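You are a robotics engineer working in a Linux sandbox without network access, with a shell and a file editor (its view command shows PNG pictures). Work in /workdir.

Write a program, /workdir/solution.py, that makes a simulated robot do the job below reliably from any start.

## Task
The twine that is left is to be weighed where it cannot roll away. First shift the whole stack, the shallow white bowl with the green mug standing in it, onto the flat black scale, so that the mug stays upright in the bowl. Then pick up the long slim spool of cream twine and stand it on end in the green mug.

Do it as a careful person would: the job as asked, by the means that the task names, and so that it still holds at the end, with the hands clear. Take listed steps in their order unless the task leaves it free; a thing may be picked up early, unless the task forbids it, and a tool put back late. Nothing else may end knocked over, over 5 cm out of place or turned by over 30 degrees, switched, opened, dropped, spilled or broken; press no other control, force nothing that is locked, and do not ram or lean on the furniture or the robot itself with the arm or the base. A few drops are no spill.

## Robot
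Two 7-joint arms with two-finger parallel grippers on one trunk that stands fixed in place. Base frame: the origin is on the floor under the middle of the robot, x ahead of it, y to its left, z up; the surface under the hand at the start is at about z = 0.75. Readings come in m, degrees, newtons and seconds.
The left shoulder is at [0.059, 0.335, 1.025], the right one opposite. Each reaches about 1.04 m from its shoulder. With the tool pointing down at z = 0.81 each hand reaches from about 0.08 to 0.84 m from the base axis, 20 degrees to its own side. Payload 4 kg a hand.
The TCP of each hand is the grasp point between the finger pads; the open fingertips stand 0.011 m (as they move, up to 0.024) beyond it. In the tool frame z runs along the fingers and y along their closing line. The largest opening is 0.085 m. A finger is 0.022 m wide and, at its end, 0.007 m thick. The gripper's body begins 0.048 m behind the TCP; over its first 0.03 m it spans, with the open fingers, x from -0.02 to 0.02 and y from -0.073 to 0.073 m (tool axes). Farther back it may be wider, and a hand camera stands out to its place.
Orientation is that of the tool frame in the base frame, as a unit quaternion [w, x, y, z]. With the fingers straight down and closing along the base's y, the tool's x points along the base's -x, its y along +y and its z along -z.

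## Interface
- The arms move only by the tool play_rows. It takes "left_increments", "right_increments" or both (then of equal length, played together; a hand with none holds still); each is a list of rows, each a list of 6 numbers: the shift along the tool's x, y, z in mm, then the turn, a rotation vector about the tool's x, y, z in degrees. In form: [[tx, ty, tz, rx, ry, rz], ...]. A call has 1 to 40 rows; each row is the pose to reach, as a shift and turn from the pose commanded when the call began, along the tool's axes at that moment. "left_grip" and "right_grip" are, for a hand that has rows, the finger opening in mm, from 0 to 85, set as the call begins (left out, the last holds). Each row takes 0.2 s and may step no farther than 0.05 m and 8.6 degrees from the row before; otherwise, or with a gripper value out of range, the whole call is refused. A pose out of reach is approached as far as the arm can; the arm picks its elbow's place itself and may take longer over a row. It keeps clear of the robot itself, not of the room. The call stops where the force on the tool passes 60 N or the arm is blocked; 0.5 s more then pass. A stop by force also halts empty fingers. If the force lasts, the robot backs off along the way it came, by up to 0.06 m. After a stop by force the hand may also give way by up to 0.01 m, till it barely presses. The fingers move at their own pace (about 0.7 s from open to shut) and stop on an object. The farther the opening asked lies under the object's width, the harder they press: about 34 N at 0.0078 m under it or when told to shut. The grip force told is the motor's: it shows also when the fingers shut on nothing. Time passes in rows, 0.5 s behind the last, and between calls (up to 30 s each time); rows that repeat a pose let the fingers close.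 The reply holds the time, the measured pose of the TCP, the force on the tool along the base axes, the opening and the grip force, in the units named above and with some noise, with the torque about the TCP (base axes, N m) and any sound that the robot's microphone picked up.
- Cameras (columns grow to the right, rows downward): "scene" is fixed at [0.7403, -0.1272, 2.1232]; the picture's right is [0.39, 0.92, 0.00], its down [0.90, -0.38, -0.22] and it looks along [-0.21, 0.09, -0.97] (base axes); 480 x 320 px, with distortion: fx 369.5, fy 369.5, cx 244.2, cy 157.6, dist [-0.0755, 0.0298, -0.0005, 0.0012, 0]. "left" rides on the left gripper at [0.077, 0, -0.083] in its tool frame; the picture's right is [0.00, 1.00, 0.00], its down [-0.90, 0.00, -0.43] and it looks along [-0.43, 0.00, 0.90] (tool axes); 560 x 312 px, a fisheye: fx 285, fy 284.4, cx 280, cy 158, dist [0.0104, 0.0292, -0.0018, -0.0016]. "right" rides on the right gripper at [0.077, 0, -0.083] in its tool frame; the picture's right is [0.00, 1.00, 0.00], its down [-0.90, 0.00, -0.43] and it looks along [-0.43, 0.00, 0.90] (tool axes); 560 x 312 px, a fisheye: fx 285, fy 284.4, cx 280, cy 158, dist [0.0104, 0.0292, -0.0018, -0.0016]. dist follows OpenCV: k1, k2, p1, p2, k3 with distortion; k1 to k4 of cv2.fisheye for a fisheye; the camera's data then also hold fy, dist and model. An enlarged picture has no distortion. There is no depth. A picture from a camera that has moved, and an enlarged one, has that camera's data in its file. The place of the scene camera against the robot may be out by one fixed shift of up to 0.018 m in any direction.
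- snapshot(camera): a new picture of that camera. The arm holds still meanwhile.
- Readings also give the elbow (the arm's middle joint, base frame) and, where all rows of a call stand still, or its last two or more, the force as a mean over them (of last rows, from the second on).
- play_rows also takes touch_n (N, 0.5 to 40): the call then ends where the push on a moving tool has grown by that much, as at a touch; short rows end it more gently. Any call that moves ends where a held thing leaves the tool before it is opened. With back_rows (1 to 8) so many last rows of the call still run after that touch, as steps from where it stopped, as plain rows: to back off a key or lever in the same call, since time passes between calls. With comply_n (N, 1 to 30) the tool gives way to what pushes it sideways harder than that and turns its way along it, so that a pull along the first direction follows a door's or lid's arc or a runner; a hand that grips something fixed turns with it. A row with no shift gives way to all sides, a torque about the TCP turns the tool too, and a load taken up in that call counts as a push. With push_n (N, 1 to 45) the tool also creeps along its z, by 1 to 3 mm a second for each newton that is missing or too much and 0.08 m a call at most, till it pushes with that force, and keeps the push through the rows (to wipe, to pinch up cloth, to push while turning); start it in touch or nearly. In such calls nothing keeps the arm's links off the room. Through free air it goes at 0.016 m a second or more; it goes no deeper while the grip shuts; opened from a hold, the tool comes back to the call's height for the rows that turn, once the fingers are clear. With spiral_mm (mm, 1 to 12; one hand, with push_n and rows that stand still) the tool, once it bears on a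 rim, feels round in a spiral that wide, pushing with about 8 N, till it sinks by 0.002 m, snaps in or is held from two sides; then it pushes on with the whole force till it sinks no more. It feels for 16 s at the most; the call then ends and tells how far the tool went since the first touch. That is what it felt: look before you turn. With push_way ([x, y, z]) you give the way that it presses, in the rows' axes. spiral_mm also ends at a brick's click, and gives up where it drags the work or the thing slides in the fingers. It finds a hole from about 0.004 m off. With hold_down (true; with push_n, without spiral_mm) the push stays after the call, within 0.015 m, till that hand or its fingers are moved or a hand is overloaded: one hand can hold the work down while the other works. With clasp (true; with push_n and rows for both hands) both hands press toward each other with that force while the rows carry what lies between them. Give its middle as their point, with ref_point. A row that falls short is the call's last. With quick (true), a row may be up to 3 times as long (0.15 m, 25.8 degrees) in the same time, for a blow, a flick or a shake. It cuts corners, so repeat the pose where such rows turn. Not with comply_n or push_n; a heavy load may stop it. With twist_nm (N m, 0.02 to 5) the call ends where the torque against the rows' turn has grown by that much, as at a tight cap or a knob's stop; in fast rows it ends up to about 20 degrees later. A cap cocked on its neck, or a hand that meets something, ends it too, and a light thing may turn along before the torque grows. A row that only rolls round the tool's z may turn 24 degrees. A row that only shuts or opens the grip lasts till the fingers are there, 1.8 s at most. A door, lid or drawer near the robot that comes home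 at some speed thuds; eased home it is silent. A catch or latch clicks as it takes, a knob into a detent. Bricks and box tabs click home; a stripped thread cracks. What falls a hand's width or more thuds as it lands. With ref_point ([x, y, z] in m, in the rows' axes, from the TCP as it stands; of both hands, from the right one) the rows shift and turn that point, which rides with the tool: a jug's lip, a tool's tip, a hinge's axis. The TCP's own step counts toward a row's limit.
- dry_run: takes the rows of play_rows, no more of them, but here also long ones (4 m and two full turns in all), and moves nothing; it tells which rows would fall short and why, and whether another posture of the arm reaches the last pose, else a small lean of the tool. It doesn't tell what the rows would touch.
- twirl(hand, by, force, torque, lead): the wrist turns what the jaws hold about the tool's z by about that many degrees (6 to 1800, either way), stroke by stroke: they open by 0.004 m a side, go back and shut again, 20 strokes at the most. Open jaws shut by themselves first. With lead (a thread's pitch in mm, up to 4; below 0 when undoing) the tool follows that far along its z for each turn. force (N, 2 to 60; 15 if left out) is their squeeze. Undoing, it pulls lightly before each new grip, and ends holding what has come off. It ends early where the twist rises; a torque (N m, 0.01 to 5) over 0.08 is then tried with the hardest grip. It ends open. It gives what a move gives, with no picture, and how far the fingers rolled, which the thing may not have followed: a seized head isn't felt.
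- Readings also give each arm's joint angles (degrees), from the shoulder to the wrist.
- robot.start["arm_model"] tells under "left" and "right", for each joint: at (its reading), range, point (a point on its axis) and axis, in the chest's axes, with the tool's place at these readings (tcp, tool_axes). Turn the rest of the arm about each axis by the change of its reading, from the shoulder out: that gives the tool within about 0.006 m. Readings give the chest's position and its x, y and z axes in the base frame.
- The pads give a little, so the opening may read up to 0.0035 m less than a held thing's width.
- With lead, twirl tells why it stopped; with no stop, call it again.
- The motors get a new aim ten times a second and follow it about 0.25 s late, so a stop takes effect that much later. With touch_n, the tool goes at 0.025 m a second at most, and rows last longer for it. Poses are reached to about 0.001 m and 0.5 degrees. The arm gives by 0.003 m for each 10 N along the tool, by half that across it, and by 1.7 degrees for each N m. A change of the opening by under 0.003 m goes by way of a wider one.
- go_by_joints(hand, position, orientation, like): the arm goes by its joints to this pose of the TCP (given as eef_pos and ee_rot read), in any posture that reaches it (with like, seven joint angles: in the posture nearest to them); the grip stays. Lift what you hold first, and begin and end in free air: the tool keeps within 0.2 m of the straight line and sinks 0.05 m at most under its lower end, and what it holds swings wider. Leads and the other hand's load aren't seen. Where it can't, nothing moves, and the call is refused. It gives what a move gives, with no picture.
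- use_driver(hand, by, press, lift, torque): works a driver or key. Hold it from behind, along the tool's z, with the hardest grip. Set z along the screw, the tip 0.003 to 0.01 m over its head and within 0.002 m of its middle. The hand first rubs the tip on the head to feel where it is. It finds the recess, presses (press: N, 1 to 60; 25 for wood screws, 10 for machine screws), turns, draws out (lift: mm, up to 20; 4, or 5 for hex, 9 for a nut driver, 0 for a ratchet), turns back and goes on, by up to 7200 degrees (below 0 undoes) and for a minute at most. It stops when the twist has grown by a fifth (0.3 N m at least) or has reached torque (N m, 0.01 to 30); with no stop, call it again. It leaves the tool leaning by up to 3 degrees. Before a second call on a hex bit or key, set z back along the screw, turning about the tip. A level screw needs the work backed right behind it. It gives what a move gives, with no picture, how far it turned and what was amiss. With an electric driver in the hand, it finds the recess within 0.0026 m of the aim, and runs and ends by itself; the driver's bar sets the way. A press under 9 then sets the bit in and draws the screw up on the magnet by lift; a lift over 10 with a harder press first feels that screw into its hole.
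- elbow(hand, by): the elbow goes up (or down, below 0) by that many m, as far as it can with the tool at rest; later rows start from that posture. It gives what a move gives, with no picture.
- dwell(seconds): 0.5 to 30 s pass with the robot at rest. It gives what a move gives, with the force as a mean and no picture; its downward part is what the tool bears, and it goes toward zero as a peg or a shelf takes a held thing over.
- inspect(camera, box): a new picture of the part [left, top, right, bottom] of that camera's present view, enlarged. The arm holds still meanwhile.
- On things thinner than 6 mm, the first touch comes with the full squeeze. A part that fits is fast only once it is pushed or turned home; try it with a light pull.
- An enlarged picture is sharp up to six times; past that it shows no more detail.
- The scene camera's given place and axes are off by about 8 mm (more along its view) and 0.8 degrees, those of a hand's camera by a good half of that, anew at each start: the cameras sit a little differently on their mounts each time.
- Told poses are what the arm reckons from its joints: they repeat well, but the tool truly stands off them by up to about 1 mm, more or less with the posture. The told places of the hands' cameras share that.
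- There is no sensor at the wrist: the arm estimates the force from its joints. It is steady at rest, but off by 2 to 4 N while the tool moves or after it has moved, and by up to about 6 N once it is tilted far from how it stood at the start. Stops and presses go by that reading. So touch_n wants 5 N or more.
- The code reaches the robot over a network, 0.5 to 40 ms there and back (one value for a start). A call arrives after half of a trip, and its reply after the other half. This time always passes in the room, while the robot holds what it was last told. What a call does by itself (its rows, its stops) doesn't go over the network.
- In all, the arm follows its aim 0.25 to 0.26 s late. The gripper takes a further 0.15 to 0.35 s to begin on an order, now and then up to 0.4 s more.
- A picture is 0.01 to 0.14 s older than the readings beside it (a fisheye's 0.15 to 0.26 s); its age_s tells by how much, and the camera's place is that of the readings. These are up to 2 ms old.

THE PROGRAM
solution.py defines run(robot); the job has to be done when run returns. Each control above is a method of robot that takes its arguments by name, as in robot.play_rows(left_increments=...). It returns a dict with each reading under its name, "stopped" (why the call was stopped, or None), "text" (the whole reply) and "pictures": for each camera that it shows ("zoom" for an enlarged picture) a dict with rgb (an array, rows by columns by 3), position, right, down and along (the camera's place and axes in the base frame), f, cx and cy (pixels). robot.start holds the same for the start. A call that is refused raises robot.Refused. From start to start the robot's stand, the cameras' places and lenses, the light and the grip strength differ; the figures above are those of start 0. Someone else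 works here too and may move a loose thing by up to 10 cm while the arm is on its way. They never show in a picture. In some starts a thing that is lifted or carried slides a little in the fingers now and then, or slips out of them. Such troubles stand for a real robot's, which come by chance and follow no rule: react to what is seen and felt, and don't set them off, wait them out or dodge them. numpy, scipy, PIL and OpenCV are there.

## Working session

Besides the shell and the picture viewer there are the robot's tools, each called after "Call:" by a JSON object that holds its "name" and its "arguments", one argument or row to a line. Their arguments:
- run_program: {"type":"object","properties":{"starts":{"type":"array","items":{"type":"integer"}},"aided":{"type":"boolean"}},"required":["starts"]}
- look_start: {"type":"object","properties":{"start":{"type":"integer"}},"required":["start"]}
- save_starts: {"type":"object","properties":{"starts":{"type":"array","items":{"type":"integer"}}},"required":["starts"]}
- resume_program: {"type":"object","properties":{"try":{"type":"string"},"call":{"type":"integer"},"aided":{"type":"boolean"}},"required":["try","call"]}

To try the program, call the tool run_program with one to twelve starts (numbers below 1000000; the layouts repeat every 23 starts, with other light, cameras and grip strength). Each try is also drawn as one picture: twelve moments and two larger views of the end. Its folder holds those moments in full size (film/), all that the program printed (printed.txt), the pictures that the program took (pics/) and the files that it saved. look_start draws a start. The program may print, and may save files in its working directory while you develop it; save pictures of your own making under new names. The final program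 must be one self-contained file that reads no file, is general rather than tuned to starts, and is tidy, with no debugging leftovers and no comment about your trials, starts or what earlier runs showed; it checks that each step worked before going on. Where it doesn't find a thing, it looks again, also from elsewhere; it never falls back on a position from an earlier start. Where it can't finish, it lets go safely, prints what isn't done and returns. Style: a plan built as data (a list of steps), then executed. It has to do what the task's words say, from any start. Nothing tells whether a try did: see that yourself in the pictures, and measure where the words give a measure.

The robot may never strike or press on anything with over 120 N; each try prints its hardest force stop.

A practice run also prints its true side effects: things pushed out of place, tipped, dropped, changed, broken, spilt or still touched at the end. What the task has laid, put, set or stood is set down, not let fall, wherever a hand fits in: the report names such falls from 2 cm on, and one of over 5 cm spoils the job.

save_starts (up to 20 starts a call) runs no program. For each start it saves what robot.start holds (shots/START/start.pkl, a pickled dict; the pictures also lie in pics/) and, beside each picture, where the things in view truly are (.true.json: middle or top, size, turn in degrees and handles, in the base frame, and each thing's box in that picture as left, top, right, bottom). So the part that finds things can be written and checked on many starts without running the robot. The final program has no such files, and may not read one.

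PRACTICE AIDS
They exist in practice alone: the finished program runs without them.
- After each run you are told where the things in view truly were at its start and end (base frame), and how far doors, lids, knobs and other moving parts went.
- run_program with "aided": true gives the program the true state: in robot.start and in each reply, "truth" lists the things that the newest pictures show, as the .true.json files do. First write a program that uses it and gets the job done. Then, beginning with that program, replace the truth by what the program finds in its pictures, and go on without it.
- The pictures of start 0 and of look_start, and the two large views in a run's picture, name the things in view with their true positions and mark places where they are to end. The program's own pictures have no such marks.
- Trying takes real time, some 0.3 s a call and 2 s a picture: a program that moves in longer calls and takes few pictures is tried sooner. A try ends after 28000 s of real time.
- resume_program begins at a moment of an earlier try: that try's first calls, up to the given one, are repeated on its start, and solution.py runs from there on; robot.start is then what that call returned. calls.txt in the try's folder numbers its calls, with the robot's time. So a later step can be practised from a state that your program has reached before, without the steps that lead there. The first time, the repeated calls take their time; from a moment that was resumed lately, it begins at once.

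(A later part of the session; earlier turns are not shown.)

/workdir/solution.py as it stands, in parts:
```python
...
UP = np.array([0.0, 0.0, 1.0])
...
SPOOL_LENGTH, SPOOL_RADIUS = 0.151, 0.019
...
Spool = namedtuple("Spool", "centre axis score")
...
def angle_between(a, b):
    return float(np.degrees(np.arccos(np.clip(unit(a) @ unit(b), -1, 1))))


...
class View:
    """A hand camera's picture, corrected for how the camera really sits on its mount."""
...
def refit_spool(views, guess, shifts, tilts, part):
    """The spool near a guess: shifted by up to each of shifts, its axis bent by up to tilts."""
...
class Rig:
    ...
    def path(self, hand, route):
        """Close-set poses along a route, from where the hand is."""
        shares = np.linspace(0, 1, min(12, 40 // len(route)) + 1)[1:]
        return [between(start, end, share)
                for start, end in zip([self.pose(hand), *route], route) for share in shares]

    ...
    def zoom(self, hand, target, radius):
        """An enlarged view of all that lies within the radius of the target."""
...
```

View /workdir/dev/ends017.png

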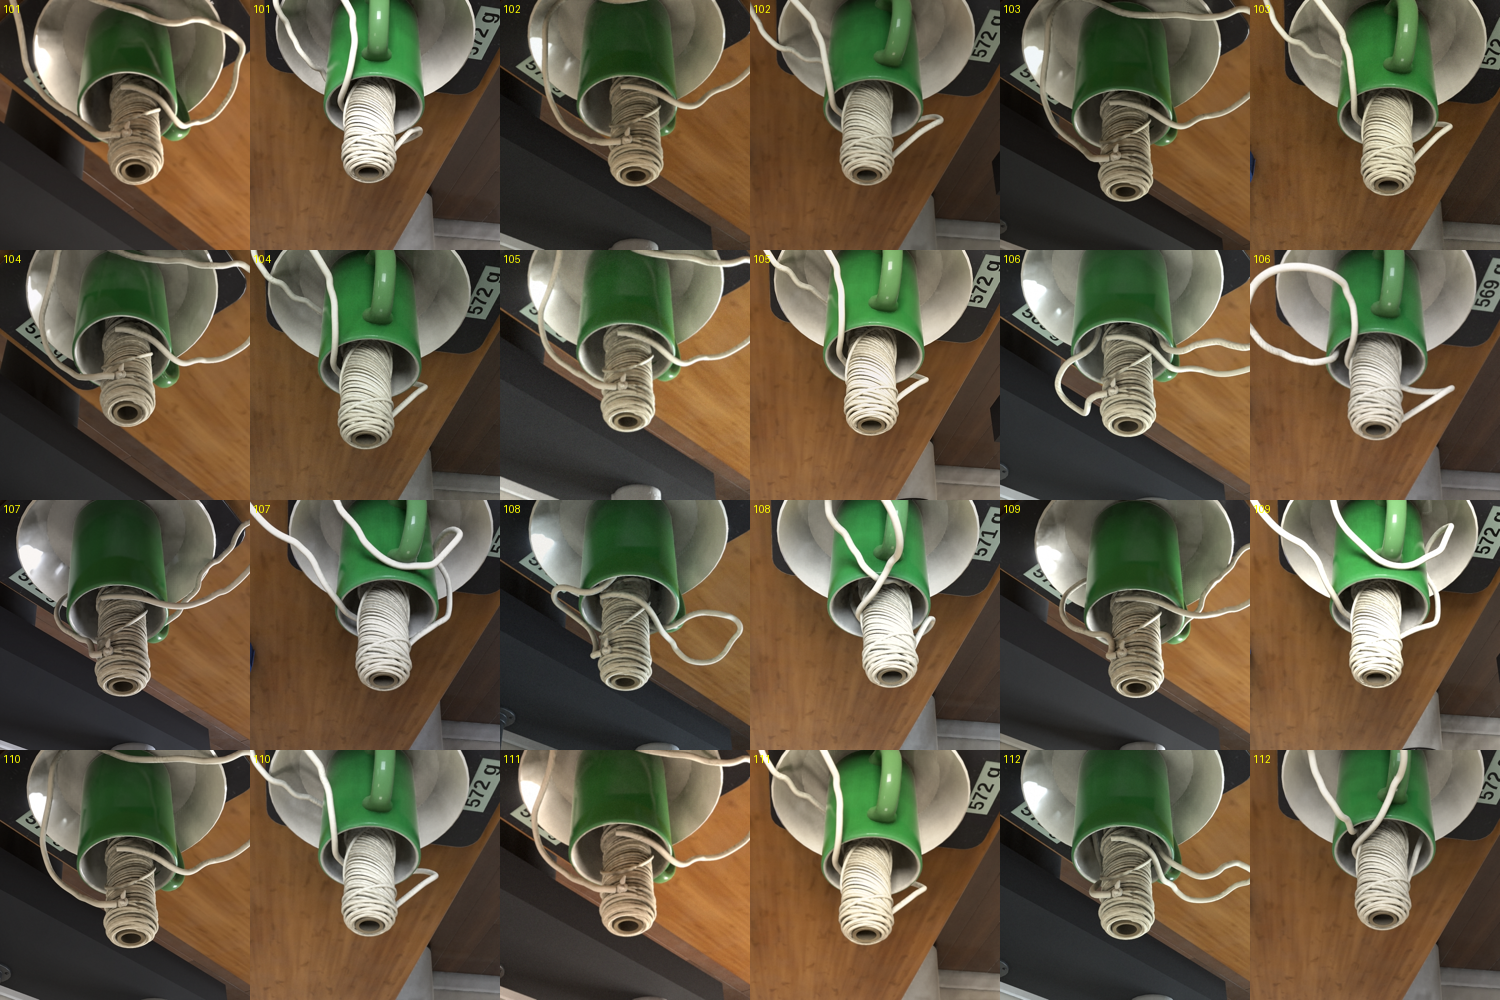

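View /workdir/runs/017_start107/film.png

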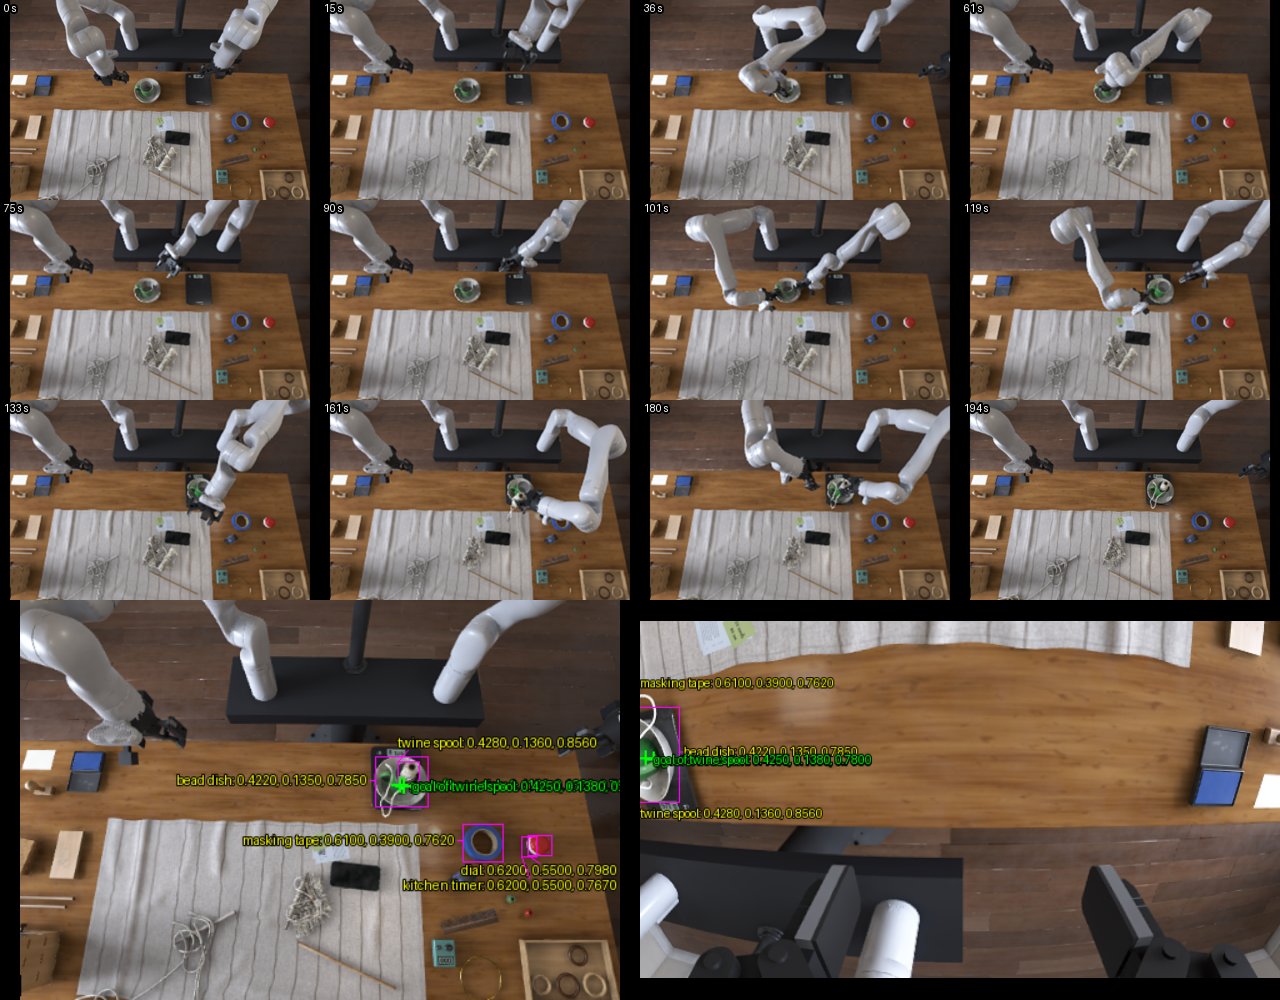

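Call:
{"name": "run_program", "arguments": {
  "starts": [2321,46022,92000,138001,230002,345003,460004,575005,690006,805007,920008,987654]
}}

```text
start 2321: the program ran to its end; ended at 202 s after 110 calls; force stops 0; side effects: none; picture: runs/018_start2321/film.png
truly, at the start (base frame, m): bead dish middle [0.42, -0.15, 0.767], turned -90.0 degrees; cord scale pan top [0.418, 0.18, 0.768], turned -90.0 degrees; twine spool middle [0.836, -0.02, 0.77], turned 56.0 degrees; mug top [0.42, -0.15, 0.762], turned -90.0 degrees; mug middle [0.42, -0.168, 0.802], turned -90.0 degrees; cord scale middle [0.4, 0.18, 0.759], turned -90.0 degrees; cord scale tare button middle [0.314, 0.125, 0.769], slid to -0.0 (shut 0.0, open 0.002); green note middle [0.611, -0.071, 0.752], its own corners [[0.626, -0.039, 0.752], [0.579, -0.057, 0.752], [0.597, -0.104, 0.752], [0.644, -0.086, 0.752]], 100% lying open; knot guide leaflet middle [0.622, -0.04, 0.751], its own corners [[0.654, 0.016, 0.751], [0.58, 0.009, 0.752], [0.591, -0.095, 0.751], [0.664, -0.088, 0.751]], 100% lying open; lesson leaflet middle [0.634, -0.032, 0.752], its own corners [[0.662, 0.025, 0.752], [0.589, 0.014, 0.752], [0.606, -0.09, 0.752], [0.679, -0.078, 0.752]], 100% lying open; hanger cord middle [0.75, -0.121, 0.764]; mobile phone middle [0.715, 0.041, 0.756], turned -96.0 degrees
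truly, at the end (base frame, m): bead dish middle [0.415, 0.18, 0.785], turned -90.0 degrees; cord scale pan top [0.418, 0.18, 0.768], turned -90.0 degrees; twine spool middle [0.417, 0.175, 0.856], turned 38.0 degrees; mug top [0.414, 0.181, 0.78], turned -90.0 degrees; dial middle [0.62, 0.6, 0.798], turned to 0.0 degrees (shut 0.0, open 355.0); masking tape middle [0.61, 0.44, 0.762], turned -90.0 degrees; plaited cord middle [0.425, 0.191, 0.84]; kitchen timer middle [0.62, 0.6, 0.767], turned -90.0 degrees; mug middle [0.415, 0.163, 0.82], turned -90.0 degrees; tape measure middle [0.72, 0.36, 0.783], turned -60.0 degrees
truly, parts that move: cord scale tare button slides from 0 (shut) to 2 (open) mm: -0 at the start, -0 to -0 on the way, -0 at the end; dial turns from 0 (shut) to 355 (open) degrees: 0 at the start, 0 to 0 on the way, 0 at the end; phone side button slides from 0 (shut) to 1 (open) mm: -0 at the start, -0 to -0 on the way, -0 at the end; row counter reset key slides from 0 (shut) to 2 (open) mm: -0 at the start, -0 to -0 on the way, -0 at the end
Done: the stack is on the scale and the spool stands in the mug.

start 46022: the program ran to its end; ended at 207 s after 120 calls; force stops 0; side effects: none; picture: runs/018_start46022/film.png
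truly, at the start (base frame, m): bead dish middle [0.42, -0.15, 0.767], turned -90.0 degrees; cord scale pan top [0.418, 0.18, 0.768], turned -90.0 degrees; twine spool middle [0.836, -0.02, 0.77], turned 56.0 degrees; mug top [0.42, -0.15, 0.762], turned -90.0 degrees; mug middle [0.42, -0.168, 0.802], turned -90.0 degrees; cord scale middle [0.4, 0.18, 0.759], turned -90.0 degrees; cord scale tare button middle [0.314, 0.125, 0.769], slid to -0.0 (shut 0.0, open 0.002); green note middle [0.611, -0.071, 0.752], its own corners [[0.626, -0.039, 0.752], [0.579, -0.057, 0.752], [0.597, -0.104, 0.752], [0.644, -0.086, 0.752]], 100% lying open; knot guide leaflet middle [0.622, -0.04, 0.751], its own corners [[0.654, 0.016, 0.751], [0.58, 0.009, 0.752], [0.591, -0.095, 0.751], [0.664, -0.088, 0.751]], 100% lying open; lesson leaflet middle [0.634, -0.032, 0.752], its own corners [[0.662, 0.025, 0.752], [0.589, 0.014, 0.752], [0.606, -0.09, 0.752], [0.679, -0.078, 0.752]], 100% lying open; hanger cord middle [0.75, -0.121, 0.764]; hanger cord middle [0.809, -0.136, 0.766]; striped table runner middle [0.845, -0.26, 0.751], its own corners [[0.549, 0.24, 0.752], [0.549, -0.761, 0.751], [1.068, -0.759, 0.751], [1.088, 0.238, 0.751]], 100% lying open; fringed wall hanging middle [0.8, -0.098, 0.76], turned -90.0 degrees; tassel middle [0.793, -0.073, 0.764], turned -90.0 degrees; mobile phone middle [0.715, 0.041, 0.756], turned -96.0 degrees
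truly, at the end (base frame, m): bead dish middle [0.42, 0.18, 0.785], turned -91.0 degrees; cord scale pan top [0.418, 0.18, 0.768], turned -90.0 degrees; twine spool middle [0.422, 0.175, 0.856], turned 38.0 degrees; mug top [0.42, 0.18, 0.78], turned -91.0 degrees; dial middle [0.62, 0.6, 0.798], turned to 0.0 degrees (shut 0.0, open 355.0); masking tape middle [0.61, 0.44, 0.762], turned -90.0 degrees; plaited cord middle [0.43, 0.16, 0.864]; kitchen timer middle [0.62, 0.6, 0.767], turned -90.0 degrees; mug middle [0.42, 0.163, 0.82], turned -91.0 degrees; tape measure middle [0.72, 0.36, 0.783], turned -60.0 degrees
truly, parts that move: cord scale tare button slides from 0 (shut) to 2 (open) mm: -0 at the start, -0 to -0 on the way, -0 at the end; dial turns from 0 (shut) to 355 (open) degrees: 0 at the start, 0 to 0 on the way, 0 at the end; phone side button slides from 0 (shut) to 1 (open) mm: -0 at the start, -0 to -0 on the way, -0 at the end; row counter reset key slides from 0 (shut) to 2 (open) mm: -0 at the start, -0 to -0 on the way, -0 at the end
Done: the stack is on the scale and the spool stands in the mug.

start 92000: the program ran to its end; ended at 193 s after 116 calls; force stops 0; side effects: none; picture: runs/018_start92000/film.png
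truly, at the start (base frame, m): bead dish middle [0.42, -0.1, 0.767], turned -90.0 degrees; cord scale pan top [0.418, 0.23, 0.768], turned -90.0 degrees; twine spool middle [0.836, 0.03, 0.77], turned 56.0 degrees; mug top [0.42, -0.1, 0.762], turned -90.0 degrees; mug middle [0.42, -0.118, 0.802], turned -90.0 degrees; green note middle [0.611, -0.021, 0.752], its own corners [[0.626, 0.011, 0.752], [0.579, -0.007, 0.752], [0.597, -0.054, 0.752], [0.644, -0.036, 0.752]], 100% lying open; cord scale middle [0.4, 0.23, 0.759], turned -90.0 degrees; knot guide leaflet middle [0.622, 0.01, 0.751], its own corners [[0.654, 0.066, 0.751], [0.58, 0.059, 0.752], [0.591, -0.045, 0.751], [0.664, -0.038, 0.751]], 100% lying open; cord scale tare button middle [0.314, 0.175, 0.769], slid to -0.0 (shut 0.0, open 0.002); lesson leaflet middle [0.634, 0.018, 0.752], its own corners [[0.662, 0.075, 0.752], [0.589, 0.064, 0.752], [0.606, -0.04, 0.752], [0.679, -0.028, 0.752]], 100% lying open; hanger cord middle [0.75, -0.071, 0.764]; hanger cord middle [0.809, -0.086, 0.766]; striped table runner middle [0.845, -0.21, 0.751], its own corners [[0.549, 0.29, 0.752], [0.549, -0.711, 0.751], [1.068, -0.709, 0.751], [1.088, 0.288, 0.751]], 100% lying open; fringed wall hanging middle [0.8, -0.048, 0.76], turned -90.0 degrees; tassel middle [0.793, -0.023, 0.764], turned -90.0 degrees; plaited cord middle [0.805, -0.002, 0.769]
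truly, at the end (base frame, m): bead dish middle [0.422, 0.232, 0.785], turned -94.0 degrees; cord scale pan top [0.418, 0.23, 0.768], turned -90.0 degrees; twine spool middle [0.422, 0.22, 0.856], turned 31.0 degrees; mug top [0.423, 0.234, 0.78], turned -96.0 degrees; plaited cord middle [0.449, 0.222, 0.828]; masking tape middle [0.61, 0.49, 0.762], turned -90.0 degrees; mug middle [0.421, 0.217, 0.82], turned -96.0 degrees; dial middle [0.62, 0.65, 0.798], turned to 0.0 degrees (shut 0.0, open 355.0); kitchen timer middle [0.62, 0.65, 0.767], turned -90.0 degrees; tape measure middle [0.72, 0.41, 0.783], turned -60.0 degrees; cord scale middle [0.4, 0.23, 0.759], turned -90.0 degrees
truly, parts that move: cord scale tare button slides from 0 (shut) to 2 (open) mm: -0 at the start, -0 to -0 on the way, -0 at the end; dial turns from 0 (shut) to 355 (open) degrees: 0 at the start, 0 to 0 on the way, 0 at the end; phone side button slides from 0 (shut) to 1 (open) mm: -0 at the start, -0 to -0 on the way, -0 at the end; row counter reset key slides from 0 (shut) to 2 (open) mm: -0 at the start, -0 to -0 on the way, -0 at the end
Done: the stack is on the scale and the spool stands in the mug.

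start 138001: the program ran to its end; ended at 196 s after 121 calls; force stops 0; side effects: none; picture: runs/018_start138001/film.png
truly, at the start (base frame, m): bead dish middle [0.42, -0.2, 0.767], turned -90.0 degrees; cord scale pan top [0.418, 0.13, 0.768], turned -90.0 degrees; twine spool middle [0.836, -0.07, 0.77], turned 56.0 degrees; mug top [0.42, -0.2, 0.762], turned -90.0 degrees; mug middle [0.42, -0.218, 0.802], turned -90.0 degrees; cord scale tare button middle [0.314, 0.075, 0.769], slid to -0.0 (shut 0.0, open 0.002); cord scale middle [0.4, 0.13, 0.759], turned -90.0 degrees; green note middle [0.611, -0.121, 0.752], its own corners [[0.626, -0.089, 0.752], [0.579, -0.107, 0.752], [0.597, -0.154, 0.752], [0.644, -0.136, 0.752]], 100% lying open; hanger cord middle [0.75, -0.171, 0.764]; knot guide leaflet middle [0.622, -0.09, 0.751], its own corners [[0.654, -0.034, 0.751], [0.58, -0.041, 0.752], [0.591, -0.145, 0.751], [0.664, -0.138, 0.751]], 100% lying open; striped table runner middle [0.845, -0.31, 0.751], its own corners [[0.549, 0.19, 0.752], [0.549, -0.811, 0.751], [1.068, -0.809, 0.751], [1.088, 0.188, 0.751]], 100% lying open; lesson leaflet middle [0.634, -0.082, 0.752], its own corners [[0.662, -0.025, 0.752], [0.589, -0.036, 0.752], [0.606, -0.14, 0.752], [0.679, -0.128, 0.752]], 100% lying open
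truly, at the end (base frame, m): bead dish middle [0.42, 0.13, 0.785], turned -89.0 degrees; cord scale pan top [0.418, 0.13, 0.768], turned -90.0 degrees; twine spool middle [0.42, 0.127, 0.856], turned 44.0 degrees; mug top [0.42, 0.13, 0.78], turned -89.0 degrees; dial middle [0.62, 0.55, 0.798], turned to 0.0 degrees (shut 0.0, open 355.0); masking tape middle [0.61, 0.39, 0.762], turned -90.0 degrees; kitchen timer middle [0.62, 0.55, 0.767], turned -90.0 degrees; plaited cord middle [0.431, 0.143, 0.84]
truly, parts that move: cord scale tare button slides from 0 (shut) to 2 (open) mm: -0 at the start, -0 to -0 on the way, -0 at the end; dial turns from 0 (shut) to 355 (open) degrees: 0 at the start, 0 to 0 on the way, 0 at the end; phone side button slides from 0 (shut) to 1 (open) mm: -0 at the start, -0 to -0 on the way, -0 at the end; row counter reset key slides from 0 (shut) to 2 (open) mm: -0 at the start, -0 to -0 on the way, -0 at the end
Done: the stack is on the scale and the spool stands in the mug.

start 230002: the program ran to its end; ended at 204 s after 114 calls; force stops 0; side effects: none; picture: runs/018_start230002/film.png
truly, at the start (base frame, m): bead dish middle [0.42, -0.15, 0.767], turned -90.0 degrees; cord scale pan top [0.418, 0.18, 0.768], turned -90.0 degrees; twine spool middle [0.836, -0.02, 0.77], turned 56.0 degrees; mug top [0.42, -0.15, 0.762], turned -90.0 degrees; mug middle [0.42, -0.168, 0.802], turned -90.0 degrees; cord scale middle [0.4, 0.18, 0.759], turned -90.0 degrees; cord scale tare button middle [0.314, 0.125, 0.769], slid to -0.0 (shut 0.0, open 0.002); green note middle [0.611, -0.071, 0.752], its own corners [[0.626, -0.039, 0.752], [0.579, -0.057, 0.752], [0.597, -0.104, 0.752], [0.644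, -0.086, 0.752]], 100% lying open; knot guide leaflet middle [0.622, -0.04, 0.751], its own corners [[0.654, 0.016, 0.751], [0.58, 0.009, 0.752], [0.591, -0.095, 0.751], [0.664, -0.088, 0.751]], 100% lying open; lesson leaflet middle [0.634, -0.032, 0.752], its own corners [[0.662, 0.025, 0.752], [0.589, 0.014, 0.752], [0.606, -0.09, 0.752], [0.679, -0.078, 0.752]], 100% lying open; hanger cord middle [0.75, -0.121, 0.764]; mobile phone middle [0.715, 0.041, 0.756], turned -96.0 degrees
truly, at the end (base frame, m): bead dish middle [0.42, 0.18, 0.785], turned -89.0 degrees; cord scale pan top [0.418, 0.18, 0.768], turned -90.0 degrees; twine spool middle [0.422, 0.177, 0.856], turned 52.0 degrees; mug top [0.42, 0.181, 0.78], turned -89.0 degrees; dial middle [0.62, 0.6, 0.798], turned to 0.0 degrees (shut 0.0, open 355.0); masking tape middle [0.61, 0.44, 0.762], turned -90.0 degrees; kitchen timer middle [0.62, 0.6, 0.767], turned -90.0 degrees; plaited cord middle [0.443, 0.158, 0.855]; mug middle [0.42, 0.163, 0.82], turned -89.0 degrees; tape measure middle [0.72, 0.36, 0.783], turned -60.0 degrees
truly, parts that move: cord scale tare button slides from 0 (shut) to 2 (open) mm: -0 at the start, -0 to -0 on the way, -0 at the end; dial turns from 0 (shut) to 355 (open) degrees: 0 at the start, 0 to 0 on the way, 0 at the end; phone side button slides from 0 (shut) to 1 (open) mm: -0 at the start, -0 to -0 on the way, -0 at the end; row counter reset key slides from 0 (shut) to 2 (open) mm: -0 at the start, -0 to -0 on the way, -0 at the end
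Done: the stack is on the scale and the spool stands in the mug.

start 345003: the program ran to its end; ended at 205 s after 121 calls; force stops 0; side effects: none; picture: runs/018_start345003/film.png
truly, at the start (base frame, m): bead dish middle [0.42, -0.1, 0.767], turned -90.0 degrees; cord scale pan top [0.418, 0.23, 0.768], turned -90.0 degrees; twine spool middle [0.836, 0.03, 0.77], turned 56.0 degrees; mug top [0.42, -0.1, 0.762], turned -90.0 degrees; mug middle [0.42, -0.118, 0.802], turned -90.0 degrees; cord scale middle [0.4, 0.23, 0.759], turned -90.0 degrees; cord scale tare button middle [0.314, 0.175, 0.769], slid to -0.0 (shut 0.0, open 0.002); knot guide leaflet middle [0.622, 0.01, 0.751], its own corners [[0.654, 0.066, 0.751], [0.58, 0.059, 0.752], [0.591, -0.045, 0.751], [0.664, -0.038, 0.751]], 100% lying open; lesson leaflet middle [0.634, 0.018, 0.752], its own corners [[0.662, 0.075, 0.752], [0.589, 0.064, 0.752], [0.606, -0.04, 0.752], [0.679, -0.028, 0.752]], 100% lying open; green note middle [0.611, -0.021, 0.752], its own corners [[0.626, 0.011, 0.752], [0.579, -0.007, 0.752], [0.597, -0.054, 0.752], [0.644, -0.036, 0.752]], 100% lying open
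truly, at the end (base frame, m): bead dish middle [0.419, 0.229, 0.785], turned -88.0 degrees; cord scale pan top [0.418, 0.23, 0.768], turned -90.0 degrees; twine spool middle [0.421, 0.225, 0.856], turned 36.0 degrees; mug top [0.419, 0.228, 0.78], turned -89.0 degrees; plaited cord middle [0.443, 0.228, 0.83]; masking tape middle [0.61, 0.49, 0.762], turned -90.0 degrees; mug middle [0.419, 0.21, 0.82], turned -89.0 degrees; dial middle [0.62, 0.65, 0.798], turned to 0.0 degrees (shut 0.0, open 355.0); kitchen timer middle [0.62, 0.65, 0.767], turned -90.0 degrees; tape measure middle [0.72, 0.41, 0.783], turned -60.0 degrees; cord scale middle [0.4, 0.23, 0.759], turned -90.0 degrees
truly, parts that move: cord scale tare button slides from 0 (shut) to 2 (open) mm: -0 at the start, -0 to -0 on the way, -0 at the end; dial turns from 0 (shut) to 355 (open) degrees: 0 at the start, 0 to 0 on the way, 0 at the end; phone side button slides from 0 (shut) to 1 (open) mm: -0 at the start, -0 to -0 on the way, -0 at the end; row counter reset key slides from 0 (shut) to 2 (open) mm: -0 at the start, -0 to -0 on the way, -0 at the end
Done: the stack is on the scale and the spool stands in the mug.

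start 460004: the program ran to its end; ended at 193 s after 109 calls; force stops 0; side effects: none; picture: runs/018_start460004/film.png
truly, at the start (base frame, m): bead dish middle [0.42, -0.2, 0.767], turned -90.0 degrees; cord scale pan top [0.418, 0.13, 0.768], turned -90.0 degrees; twine spool middle [0.836, -0.07, 0.77], turned 56.0 degrees; mug top [0.42, -0.2, 0.762], turned -90.0 degrees; mug middle [0.42, -0.218, 0.802], turned -90.0 degrees; cord scale middle [0.4, 0.13, 0.759], turned -90.0 degrees; green note middle [0.611, -0.121, 0.752], its own corners [[0.626, -0.089, 0.752], [0.579, -0.107, 0.752], [0.597, -0.154, 0.752], [0.644, -0.136, 0.752]], 100% lying open; cord scale tare button middle [0.314, 0.075, 0.769], slid to -0.0 (shut 0.0, open 0.002); knot guide leaflet middle [0.622, -0.09, 0.751], its own corners [[0.654, -0.034, 0.751], [0.58, -0.041, 0.752], [0.591, -0.145, 0.751], [0.664, -0.138, 0.751]], 100% lying open; lesson leaflet middle [0.634, -0.082, 0.752], its own corners [[0.662, -0.025, 0.752], [0.589, -0.036, 0.752], [0.606, -0.14, 0.752], [0.679, -0.128, 0.752]], 100% lying open; hanger cord middle [0.75, -0.171, 0.764]; hanger cord middle [0.809, -0.186, 0.766]; tassel middle [0.793, -0.123, 0.764], turned -90.0 degrees; fringed wall hanging middle [0.8, -0.148, 0.76], turned -90.0 degrees; striped table runner middle [0.845, -0.31, 0.751], its own corners [[0.549, 0.19, 0.752], [0.549, -0.811, 0.751], [1.068, -0.809, 0.751], [1.088, 0.188, 0.751]], 100% lying open; mobile phone middle [0.715, -0.009, 0.756], turned -96.0 degrees
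truly, at the end (base frame, m): bead dish middle [0.419, 0.129, 0.785], turned -89.0 degrees; cord scale pan top [0.418, 0.13, 0.768], turned -90.0 degrees; twine spool middle [0.419, 0.125, 0.856], turned 32.0 degrees; mug top [0.418, 0.128, 0.78], turned -90.0 degrees; dial middle [0.62, 0.55, 0.798], turned to 0.0 degrees (shut 0.0, open 355.0); kitchen timer middle [0.62, 0.55, 0.767], turned -90.0 degrees; masking tape middle [0.61, 0.39, 0.762], turned -90.0 degrees
truly, parts that move: cord scale tare button slides from 0 (shut) to 2 (open) mm: -0 at the start, -0 to -0 on the way, -0 at the end; dial turns from 0 (shut) to 355 (open) degrees: 0 at the start, 0 to 0 on the way, 0 at the end; phone side button slides from 0 (shut) to 1 (open) mm: -0 at the start, -0 to -0 on the way, -0 at the end; row counter reset key slides from 0 (shut) to 2 (open) mm: -0 at the start, -0 to -0 on the way, -0 at the end
Done: the stack is on the scale and the spool stands in the mug.

start 575005: the program ran to its end; ended at 205 s after 116 calls; force stops 0; side effects: none; picture: runs/018_start575005/film.png
truly, at the start (base frame, m): bead dish middle [0.42, -0.15, 0.767], turned -90.0 degrees; cord scale pan top [0.418, 0.18, 0.768], turned -90.0 degrees; twine spool middle [0.836, -0.02, 0.77], turned 56.0 degrees; mug top [0.42, -0.15, 0.762], turned -90.0 degrees; mug middle [0.42, -0.168, 0.802], turned -90.0 degrees; cord scale middle [0.4, 0.18, 0.759], turned -90.0 degrees; cord scale tare button middle [0.314, 0.125, 0.769], slid to -0.0 (shut 0.0, open 0.002); tape measure middle [0.72, 0.36, 0.783], turned -60.0 degrees; masking tape middle [0.61, 0.44, 0.762], turned -90.0 degrees; green note middle [0.611, -0.071, 0.752], its own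 corners [[0.626, -0.039, 0.752], [0.579, -0.057, 0.752], [0.597, -0.104, 0.752], [0.644, -0.086, 0.752]], 100% lying open; mobile phone middle [0.715, 0.041, 0.756], turned -96.0 degrees; lesson leaflet middle [0.634, -0.032, 0.752], its own corners [[0.662, 0.025, 0.752], [0.589, 0.014, 0.752], [0.606, -0.09, 0.752], [0.679, -0.078, 0.752]], 100% lying open; knot guide leaflet middle [0.622, -0.04, 0.751], its own corners [[0.654, 0.016, 0.751], [0.58, 0.009, 0.752], [0.591, -0.095, 0.751], [0.664, -0.088, 0.751]], 100% lying open; hanger cord middle [0.75, -0.121, 0.764]
truly, at the end (base frame, m): bead dish middle [0.417, 0.181, 0.785], turned -92.0 degrees; cord scale pan top [0.418, 0.18, 0.768], turned -90.0 degrees; twine spool middle [0.418, 0.18, 0.856], turned 53.0 degrees; mug top [0.418, 0.184, 0.78], turned -93.0 degrees; dial middle [0.62, 0.6, 0.798], turned to 0.0 degrees (shut 0.0, open 355.0); masking tape middle [0.61, 0.44, 0.762], turned -90.0 degrees; plaited cord middle [0.44, 0.16, 0.857]; kitchen timer middle [0.62, 0.6, 0.767], turned -90.0 degrees; mug middle [0.418, 0.166, 0.82], turned -93.0 degrees; tape measure middle [0.72, 0.36, 0.783], turned -60.0 degrees
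truly, parts that move: cord scale tare button slides from 0 (shut) to 2 (open) mm: -0 at the start, -0 to -0 on the way, -0 at the end; dial turns from 0 (shut) to 355 (open) degrees: 0 at the start, 0 to 0 on the way, 0 at the end; phone side button slides from 0 (shut) to 1 (open) mm: -0 at the start, -0 to -0 on the way, -0 at the end; row counter reset key slides from 0 (shut) to 2 (open) mm: -0 at the start, -0 to -0 on the way, -0 at the end
Done: the stack is on the scale and the spool stands in the mug.

start 690006: the program ran to its end; ended at 195 s after 117 calls; force stops 0; side effects: none; picture: runs/018_start690006/film.png
truly, at the start (base frame, m): bead dish middle [0.42, -0.1, 0.767], turned -90.0 degrees; cord scale pan top [0.418, 0.23, 0.768], turned -90.0 degrees; twine spool middle [0.836, 0.03, 0.77], turned 56.0 degrees; mug top [0.42, -0.1, 0.762], turned -90.0 degrees; mug middle [0.42, -0.118, 0.802], turned -90.0 degrees; cord scale middle [0.4, 0.23, 0.759], turned -90.0 degrees; cord scale tare button middle [0.314, 0.175, 0.769], slid to -0.0 (shut 0.0, open 0.002); green note middle [0.611, -0.021, 0.752], its own corners [[0.626, 0.011, 0.752], [0.579, -0.007, 0.752], [0.597, -0.054, 0.752], [0.644, -0.036, 0.752]], 100% lying open; knot guide leaflet middle [0.622, 0.01, 0.751], its own corners [[0.654, 0.066, 0.751], [0.58, 0.059, 0.752], [0.591, -0.045, 0.751], [0.664, -0.038, 0.751]], 100% lying open; lesson leaflet middle [0.634, 0.018, 0.752], its own corners [[0.662, 0.075, 0.752], [0.589, 0.064, 0.752], [0.606, -0.04, 0.752], [0.679, -0.028, 0.752]], 100% lying open; hanger cord middle [0.75, -0.071, 0.764]
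truly, at the end (base frame, m): bead dish middle [0.419, 0.231, 0.785], turned -91.0 degrees; cord scale pan top [0.418, 0.23, 0.768], turned -90.0 degrees; twine spool middle [0.421, 0.218, 0.856], turned 35.0 degrees; mug top [0.419, 0.231, 0.78], turned -91.0 degrees; plaited cord middle [0.447, 0.224, 0.827]; masking tape middle [0.61, 0.49, 0.762], turned -90.0 degrees; mug middle [0.419, 0.213, 0.82], turned -91.0 degrees; dial middle [0.62, 0.65, 0.798], turned to 0.0 degrees (shut 0.0, open 355.0); kitchen timer middle [0.62, 0.65, 0.767], turned -90.0 degrees; tape measure middle [0.72, 0.41, 0.783], turned -60.0 degrees; cord scale middle [0.4, 0.23, 0.759], turned -90.0 degrees
truly, parts that move: cord scale tare button slides from 0 (shut) to 2 (open) mm: -0 at the start, -0 to -0 on the way, -0 at the end; dial turns from 0 (shut) to 355 (open) degrees: 0 at the start, 0 to 0 on the way, 0 at the end; phone side button slides from 0 (shut) to 1 (open) mm: -0 at the start, -0 to -0 on the way, -0 at the end; row counter reset key slides from 0 (shut) to 2 (open) mm: -0 at the start, -0 to -0 on the way, -0 at the end
Done: the stack is on the scale and the spool stands in the mug.

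start 805007: the program ran to its end; ended at 197 s after 117 calls; force stops 0; side effects: none; picture: runs/018_start805007/film.png
truly, at the start (base frame, m): bead dish middle [0.42, -0.2, 0.767], turned -90.0 degrees; cord scale pan top [0.418, 0.13, 0.768], turned -90.0 degrees; twine spool middle [0.836, -0.07, 0.77], turned 56.0 degrees; mug top [0.42, -0.2, 0.762], turned -90.0 degrees; mug middle [0.42, -0.218, 0.802], turned -90.0 degrees; cord scale middle [0.4, 0.13, 0.759], turned -90.0 degrees; green note middle [0.611, -0.121, 0.752], its own corners [[0.626, -0.089, 0.752], [0.579, -0.107, 0.752], [0.597, -0.154, 0.752], [0.644, -0.136, 0.752]], 100% lying open; cord scale tare button middle [0.314, 0.075, 0.769], slid to -0.0 (shut 0.0, open 0.002); knot guide leaflet middle [0.622, -0.09, 0.751], its own corners [[0.654, -0.034, 0.751], [0.58, -0.041, 0.752], [0.591, -0.145, 0.751], [0.664, -0.138, 0.751]], 100% lying open; lesson leaflet middle [0.634, -0.082, 0.752], its own corners [[0.662, -0.025, 0.752], [0.589, -0.036, 0.752], [0.606, -0.14, 0.752], [0.679, -0.128, 0.752]], 100% lying open; hanger cord middle [0.75, -0.171, 0.764]
truly, at the end (base frame, m): bead dish middle [0.42, 0.13, 0.785], turned -89.0 degrees; cord scale pan top [0.418, 0.13, 0.768], turned -90.0 degrees; twine spool middle [0.421, 0.126, 0.856], turned 34.0 degrees; mug top [0.42, 0.13, 0.78], turned -89.0 degrees; dial middle [0.62, 0.55, 0.798], turned to 0.0 degrees (shut 0.0, open 355.0); masking tape middle [0.61, 0.39, 0.762], turned -90.0 degrees; kitchen timer middle [0.62, 0.55, 0.767], turned -90.0 degrees
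truly, parts that move: cord scale tare button slides from 0 (shut) to 2 (open) mm: -0 at the start, -0 to -0 on the way, -0 at the end; dial turns from 0 (shut) to 355 (open) degrees: 0 at the start, 0 to 0 on the way, 0 at the end; phone side button slides from 0 (shut) to 1 (open) mm: -0 at the start, -0 to -0 on the way, -0 at the end; row counter reset key slides from 0 (shut) to 2 (open) mm: -0 at the start, -0 to -0 on the way, -0 at the end
Done: the stack is on the scale and the spool stands in the mug.

start 920008: the program ran to its end; ended at 197 s after 111 calls; force stops 0; side effects: none; picture: runs/018_start920008/film.png
truly, at the start (base frame, m): bead dish middle [0.42, -0.15, 0.767], turned -90.0 degrees; cord scale pan top [0.418, 0.18, 0.768], turned -90.0 degrees; twine spool middle [0.836, -0.02, 0.77], turned 56.0 degrees; mug top [0.42, -0.15, 0.762], turned -90.0 degrees; mug middle [0.42, -0.168, 0.802], turned -90.0 degrees; cord scale middle [0.4, 0.18, 0.759], turned -90.0 degrees; cord scale tare button middle [0.314, 0.125, 0.769], slid to -0.0 (shut 0.0, open 0.002); green note middle [0.611, -0.071, 0.752], its own corners [[0.626, -0.039, 0.752], [0.579, -0.057, 0.752], [0.597, -0.104, 0.752], [0.644, -0.086, 0.752]], 100% lying open; knot guide leaflet middle [0.622, -0.04, 0.751], its own corners [[0.654, 0.016, 0.751], [0.58, 0.009, 0.752], [0.591, -0.095, 0.751], [0.664, -0.088, 0.751]], 100% lying open; lesson leaflet middle [0.634, -0.032, 0.752], its own corners [[0.662, 0.025, 0.752], [0.589, 0.014, 0.752], [0.606, -0.09, 0.752], [0.679, -0.078, 0.752]], 100% lying open
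truly, at the end (base frame, m): bead dish middle [0.419, 0.177, 0.785], turned -91.0 degrees; cord scale pan top [0.418, 0.18, 0.768], turned -90.0 degrees; twine spool middle [0.42, 0.174, 0.856], turned 38.0 degrees; mug top [0.419, 0.177, 0.78], turned -92.0 degrees; dial middle [0.62, 0.6, 0.798], turned to 0.0 degrees (shut 0.0, open 355.0); masking tape middle [0.61, 0.44, 0.762], turned -90.0 degrees; kitchen timer middle [0.62, 0.6, 0.767], turned -90.0 degrees; plaited cord middle [0.445, 0.178, 0.829]; mug middle [0.419, 0.159, 0.82], turned -92.0 degrees; tape measure middle [0.72, 0.36, 0.783], turned -60.0 degrees
truly, parts that move: cord scale tare button slides from 0 (shut) to 2 (open) mm: -0 at the start, -0 to -0 on the way, -0 at the end; dial turns from 0 (shut) to 355 (open) degrees: 0 at the start, 0 to 0 on the way, 0 at the end; phone side button slides from 0 (shut) to 1 (open) mm: -0 at the start, -0 to -0 on the way, -0 at the end; row counter reset key slides from 0 (shut) to 2 (open) mm: -0 at the start, -0 to -0 on the way, -0 at the end
Done: the stack is on the scale and the spool stands in the mug.

start 987654: the program ran to its end; ended at 205 s after 116 calls; force stops 0; side effects: none; picture: runs/018_start987654/film.png
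truly, at the start (base frame, m): bead dish middle [0.42, -0.15, 0.767], turned -90.0 degrees; cord scale pan top [0.418, 0.18, 0.768], turned -90.0 degrees; twine spool middle [0.836, -0.02, 0.77], turned 56.0 degrees; mug top [0.42, -0.15, 0.762], turned -90.0 degrees; mug middle [0.42, -0.168, 0.802], turned -90.0 degrees; cord scale middle [0.4, 0.18, 0.759], turned -90.0 degrees; cord scale tare button middle [0.314, 0.125, 0.769], slid to -0.0 (shut 0.0, open 0.002); green note middle [0.611, -0.071, 0.752], its own corners [[0.626, -0.039, 0.752], [0.579, -0.057, 0.752], [0.597, -0.104, 0.752], [0.644, -0.086, 0.752]], 100% lying open; knot guide leaflet middle [0.622, -0.04, 0.751], its own corners [[0.654, 0.016, 0.751], [0.58, 0.009, 0.752], [0.591, -0.095, 0.751], [0.664, -0.088, 0.751]], 100% lying open; lesson leaflet middle [0.634, -0.032, 0.752], its own corners [[0.662, 0.025, 0.752], [0.589, 0.014, 0.752], [0.606, -0.09, 0.752], [0.679, -0.078, 0.752]], 100% lying open; hanger cord middle [0.75, -0.121, 0.764]
truly, at the end (base frame, m): bead dish middle [0.418, 0.179, 0.785], turned -89.0 degrees; cord scale pan top [0.418, 0.18, 0.768], turned -90.0 degrees; twine spool middle [0.418, 0.173, 0.856], turned 36.0 degrees; mug top [0.418, 0.178, 0.78], turned -89.0 degrees; dial middle [0.62, 0.6, 0.798], turned to 0.0 degrees (shut 0.0, open 355.0); masking tape middle [0.61, 0.44, 0.762], turned -90.0 degrees; kitchen timer middle [0.62, 0.6, 0.767], turned -90.0 degrees; plaited cord middle [0.434, 0.149, 0.855]; mug middle [0.418, 0.16, 0.82], turned -89.0 degrees; tape measure middle [0.72, 0.36, 0.783], turned -60.0 degrees
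truly, parts that move: cord scale tare button slides from 0 (shut) to 2 (open) mm: -0 at the start, -0 to -0 on the way, -0 at the end; dial turns from 0 (shut) to 355 (open) degrees: 0 at the start, 0 to 0 on the way, 0 at the end; phone side button slides from 0 (shut) to 1 (open) mm: -0 at the start, -0 to -0 on the way, -0 at the end; row counter reset key slides from 0 (shut) to 2 (open) mm: -0 at the start, -0 to -0 on the way, -0 at the end
Done: the stack is on the scale and the spool stands in the mug.
```

```bash
cd /workdir && python3 - <<'E'
import glob
from PIL import Image, ImageDraw
runs=sorted(glob.glob('runs/018_start*'))
W=Image.new('RGB',(6*250,4*250))
for i,r in enumerate(runs):
    z=sorted(glob.glob(r+'/pics/*zoom*.png'))[-2:]
    for k,f in enumerate(z):
        im=Image.open(f).convert('RGB').rotate(180).resize((250,250)); ImageDraw.Draw(im).text((3,3),r.split('start')[1],fill=(255,255,0))
        W.paste(im,((i%3*2+k)*250,i//3*250))
W.save('dev/ends018.png')
E
cat runs/018_start92000/calls.txt | tail -32 | cut -c1-200
```

```text
85 138.3 s play_rows
86 138.3 s dry_run
87 140.4 s play_rows
88 140.4 s inspect
89 142.6 s play_rows
90 146.5 s play_rows
91 149.4 s play_rows
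92 150.9 s play_rows
93 154.0 s play_rows
94 159.7 s play_rows
95 159.7 s dry_run
96 164.8 s play_rows
97 164.8 s snapshot
98 167.9 s play_rows
99 167.9 s inspect
100 169.3 s play_rows
101 176.0 s play_rows
102 178.3 s play_rows
103 181.0 s play_rows
104 181.0 s dry_run
105 181.1 s dry_run
106 181.1 s dry_run
107 183.2 s play_rows
108 183.2 s inspect
109 183.2 s dry_run
110 184.5 s play_rows
111 184.5 s inspect
112 184.6 s snapshot
113 184.6 s dry_run
114 187.9 s play_rows
115 187.9 s dry_run
116 193.0 s play_rows
```

View /workdir/dev/ends018.png

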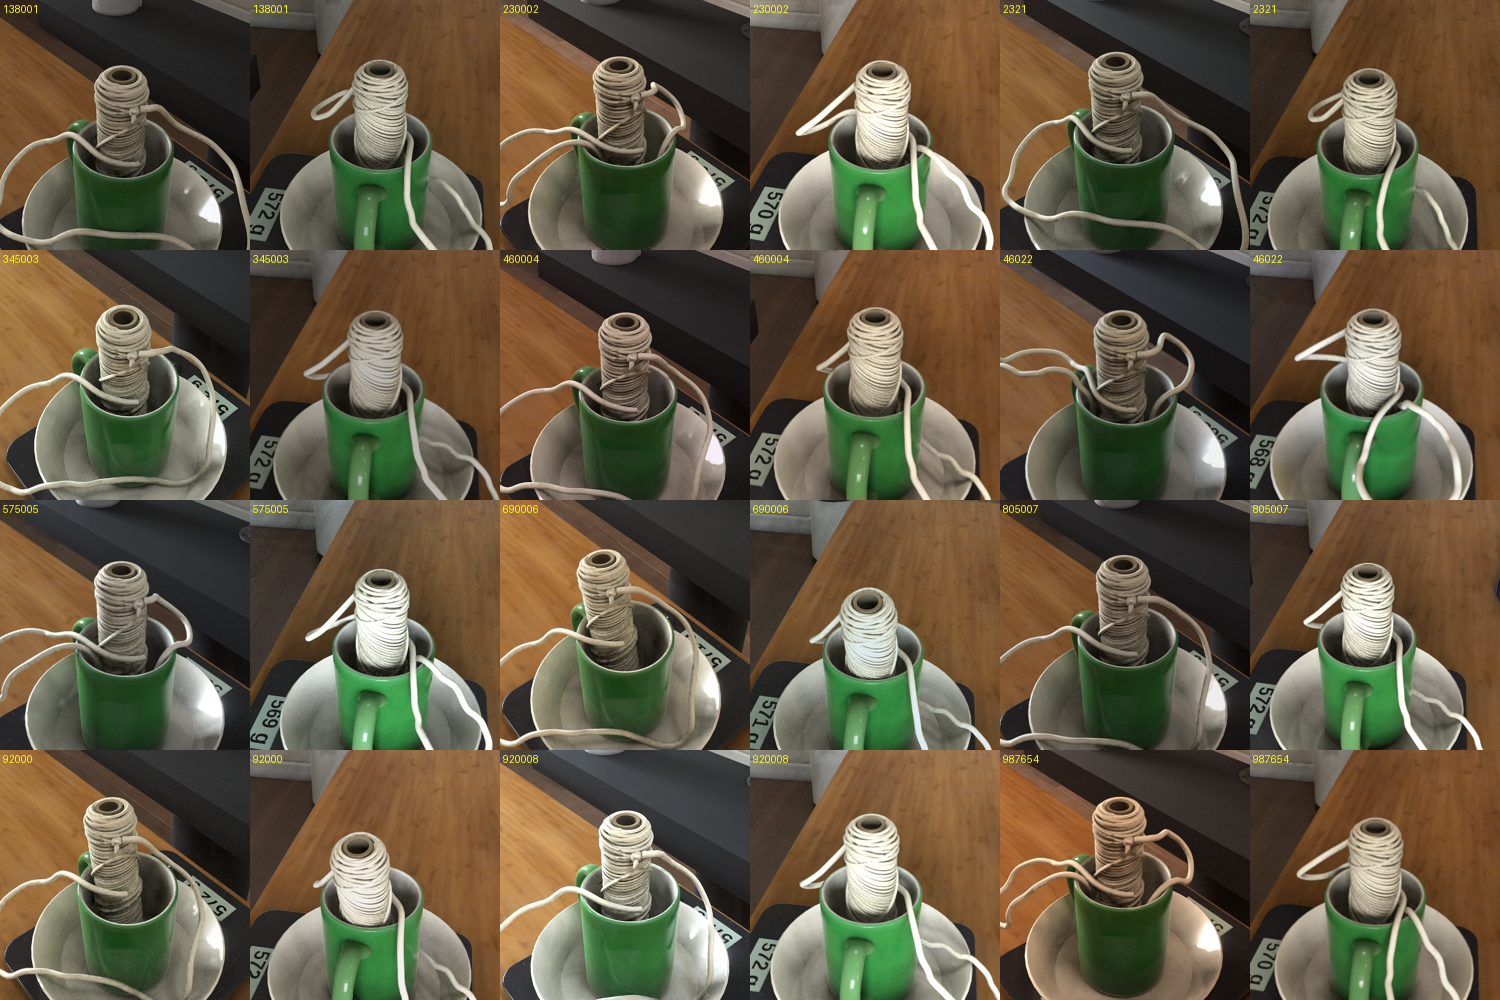

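```bash
cd /workdir && cat runs/018_start92000/pics/$(ls runs/018_start92000/pics | grep zoom.json | tail -1) | head -c 600; echo; cat > dev/t11.py <<'E'
import sys,glob,json; sys.path.insert(0,'/workdir')
import numpy as np
from PIL import Image
from solution import *
true={'92000':(.422,.220),'690006':(.421,.218),'805007':(.421,.126),'345003':(.421,.225),'987654':(.418,.173)}
for n,xy in true.items():
    views=[]
    for f in sorted(glob.glob(f'/workdir/runs/018_start{n}/pics/*zoom.png'))[-2:]:
        d=json.load(open(f[:-3]+'json')); d['rgb']=np.array(Image.open(f).convert('RGB')); views.append(View(d))
    s=refit_spool(views,Spool(np.array([*xy,.856]),UP,0),.03*np.eye(3)[:2],.4*np.eye(3)[:2],(.1,.5))
    top=s.centre+s.axis*(SPOOL_LENGTH*.3)
    print(n,'fitted lean',round(angle_between(s.axis,UP),1),'score',round(s.score,2),'upper part off true middle mm',np.round(1000*(top[:2]-xy),1))
E
python3 dev/t11.py; md5sum solution.py
```

```text
{"position": [0.473, -0.0581, 1.105], "right": [-0.9846, -0.1753, -0.0012], "down": [-0.0808, 0.448, 0.8904], "along": [-0.1555, 0.8767, -0.4553], "f": 1074.1, "cx": 275.7, "cy": 469.3, "age_s": 0.235}
92000 fitted lean 11.2 score 0.97 upper part off true middle mm [-6.6 -5.6]
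690006 fitted lean 12.2 score 0.95 upper part off true middle mm [-1.9 -6.6]
805007 fitted lean 1.6 score 0.94 upper part off true middle mm [-1.9 -0.9]
345003 fitted lean 4.8 score 0.92 upper part off true middle mm [-1.9  0. ]
987654 fitted lean 1.4 score 0.78 upper part off true middle mm [ 0.  -3.8]
0ca77203d77093a57e0ccb439292e02f  solution.py
```

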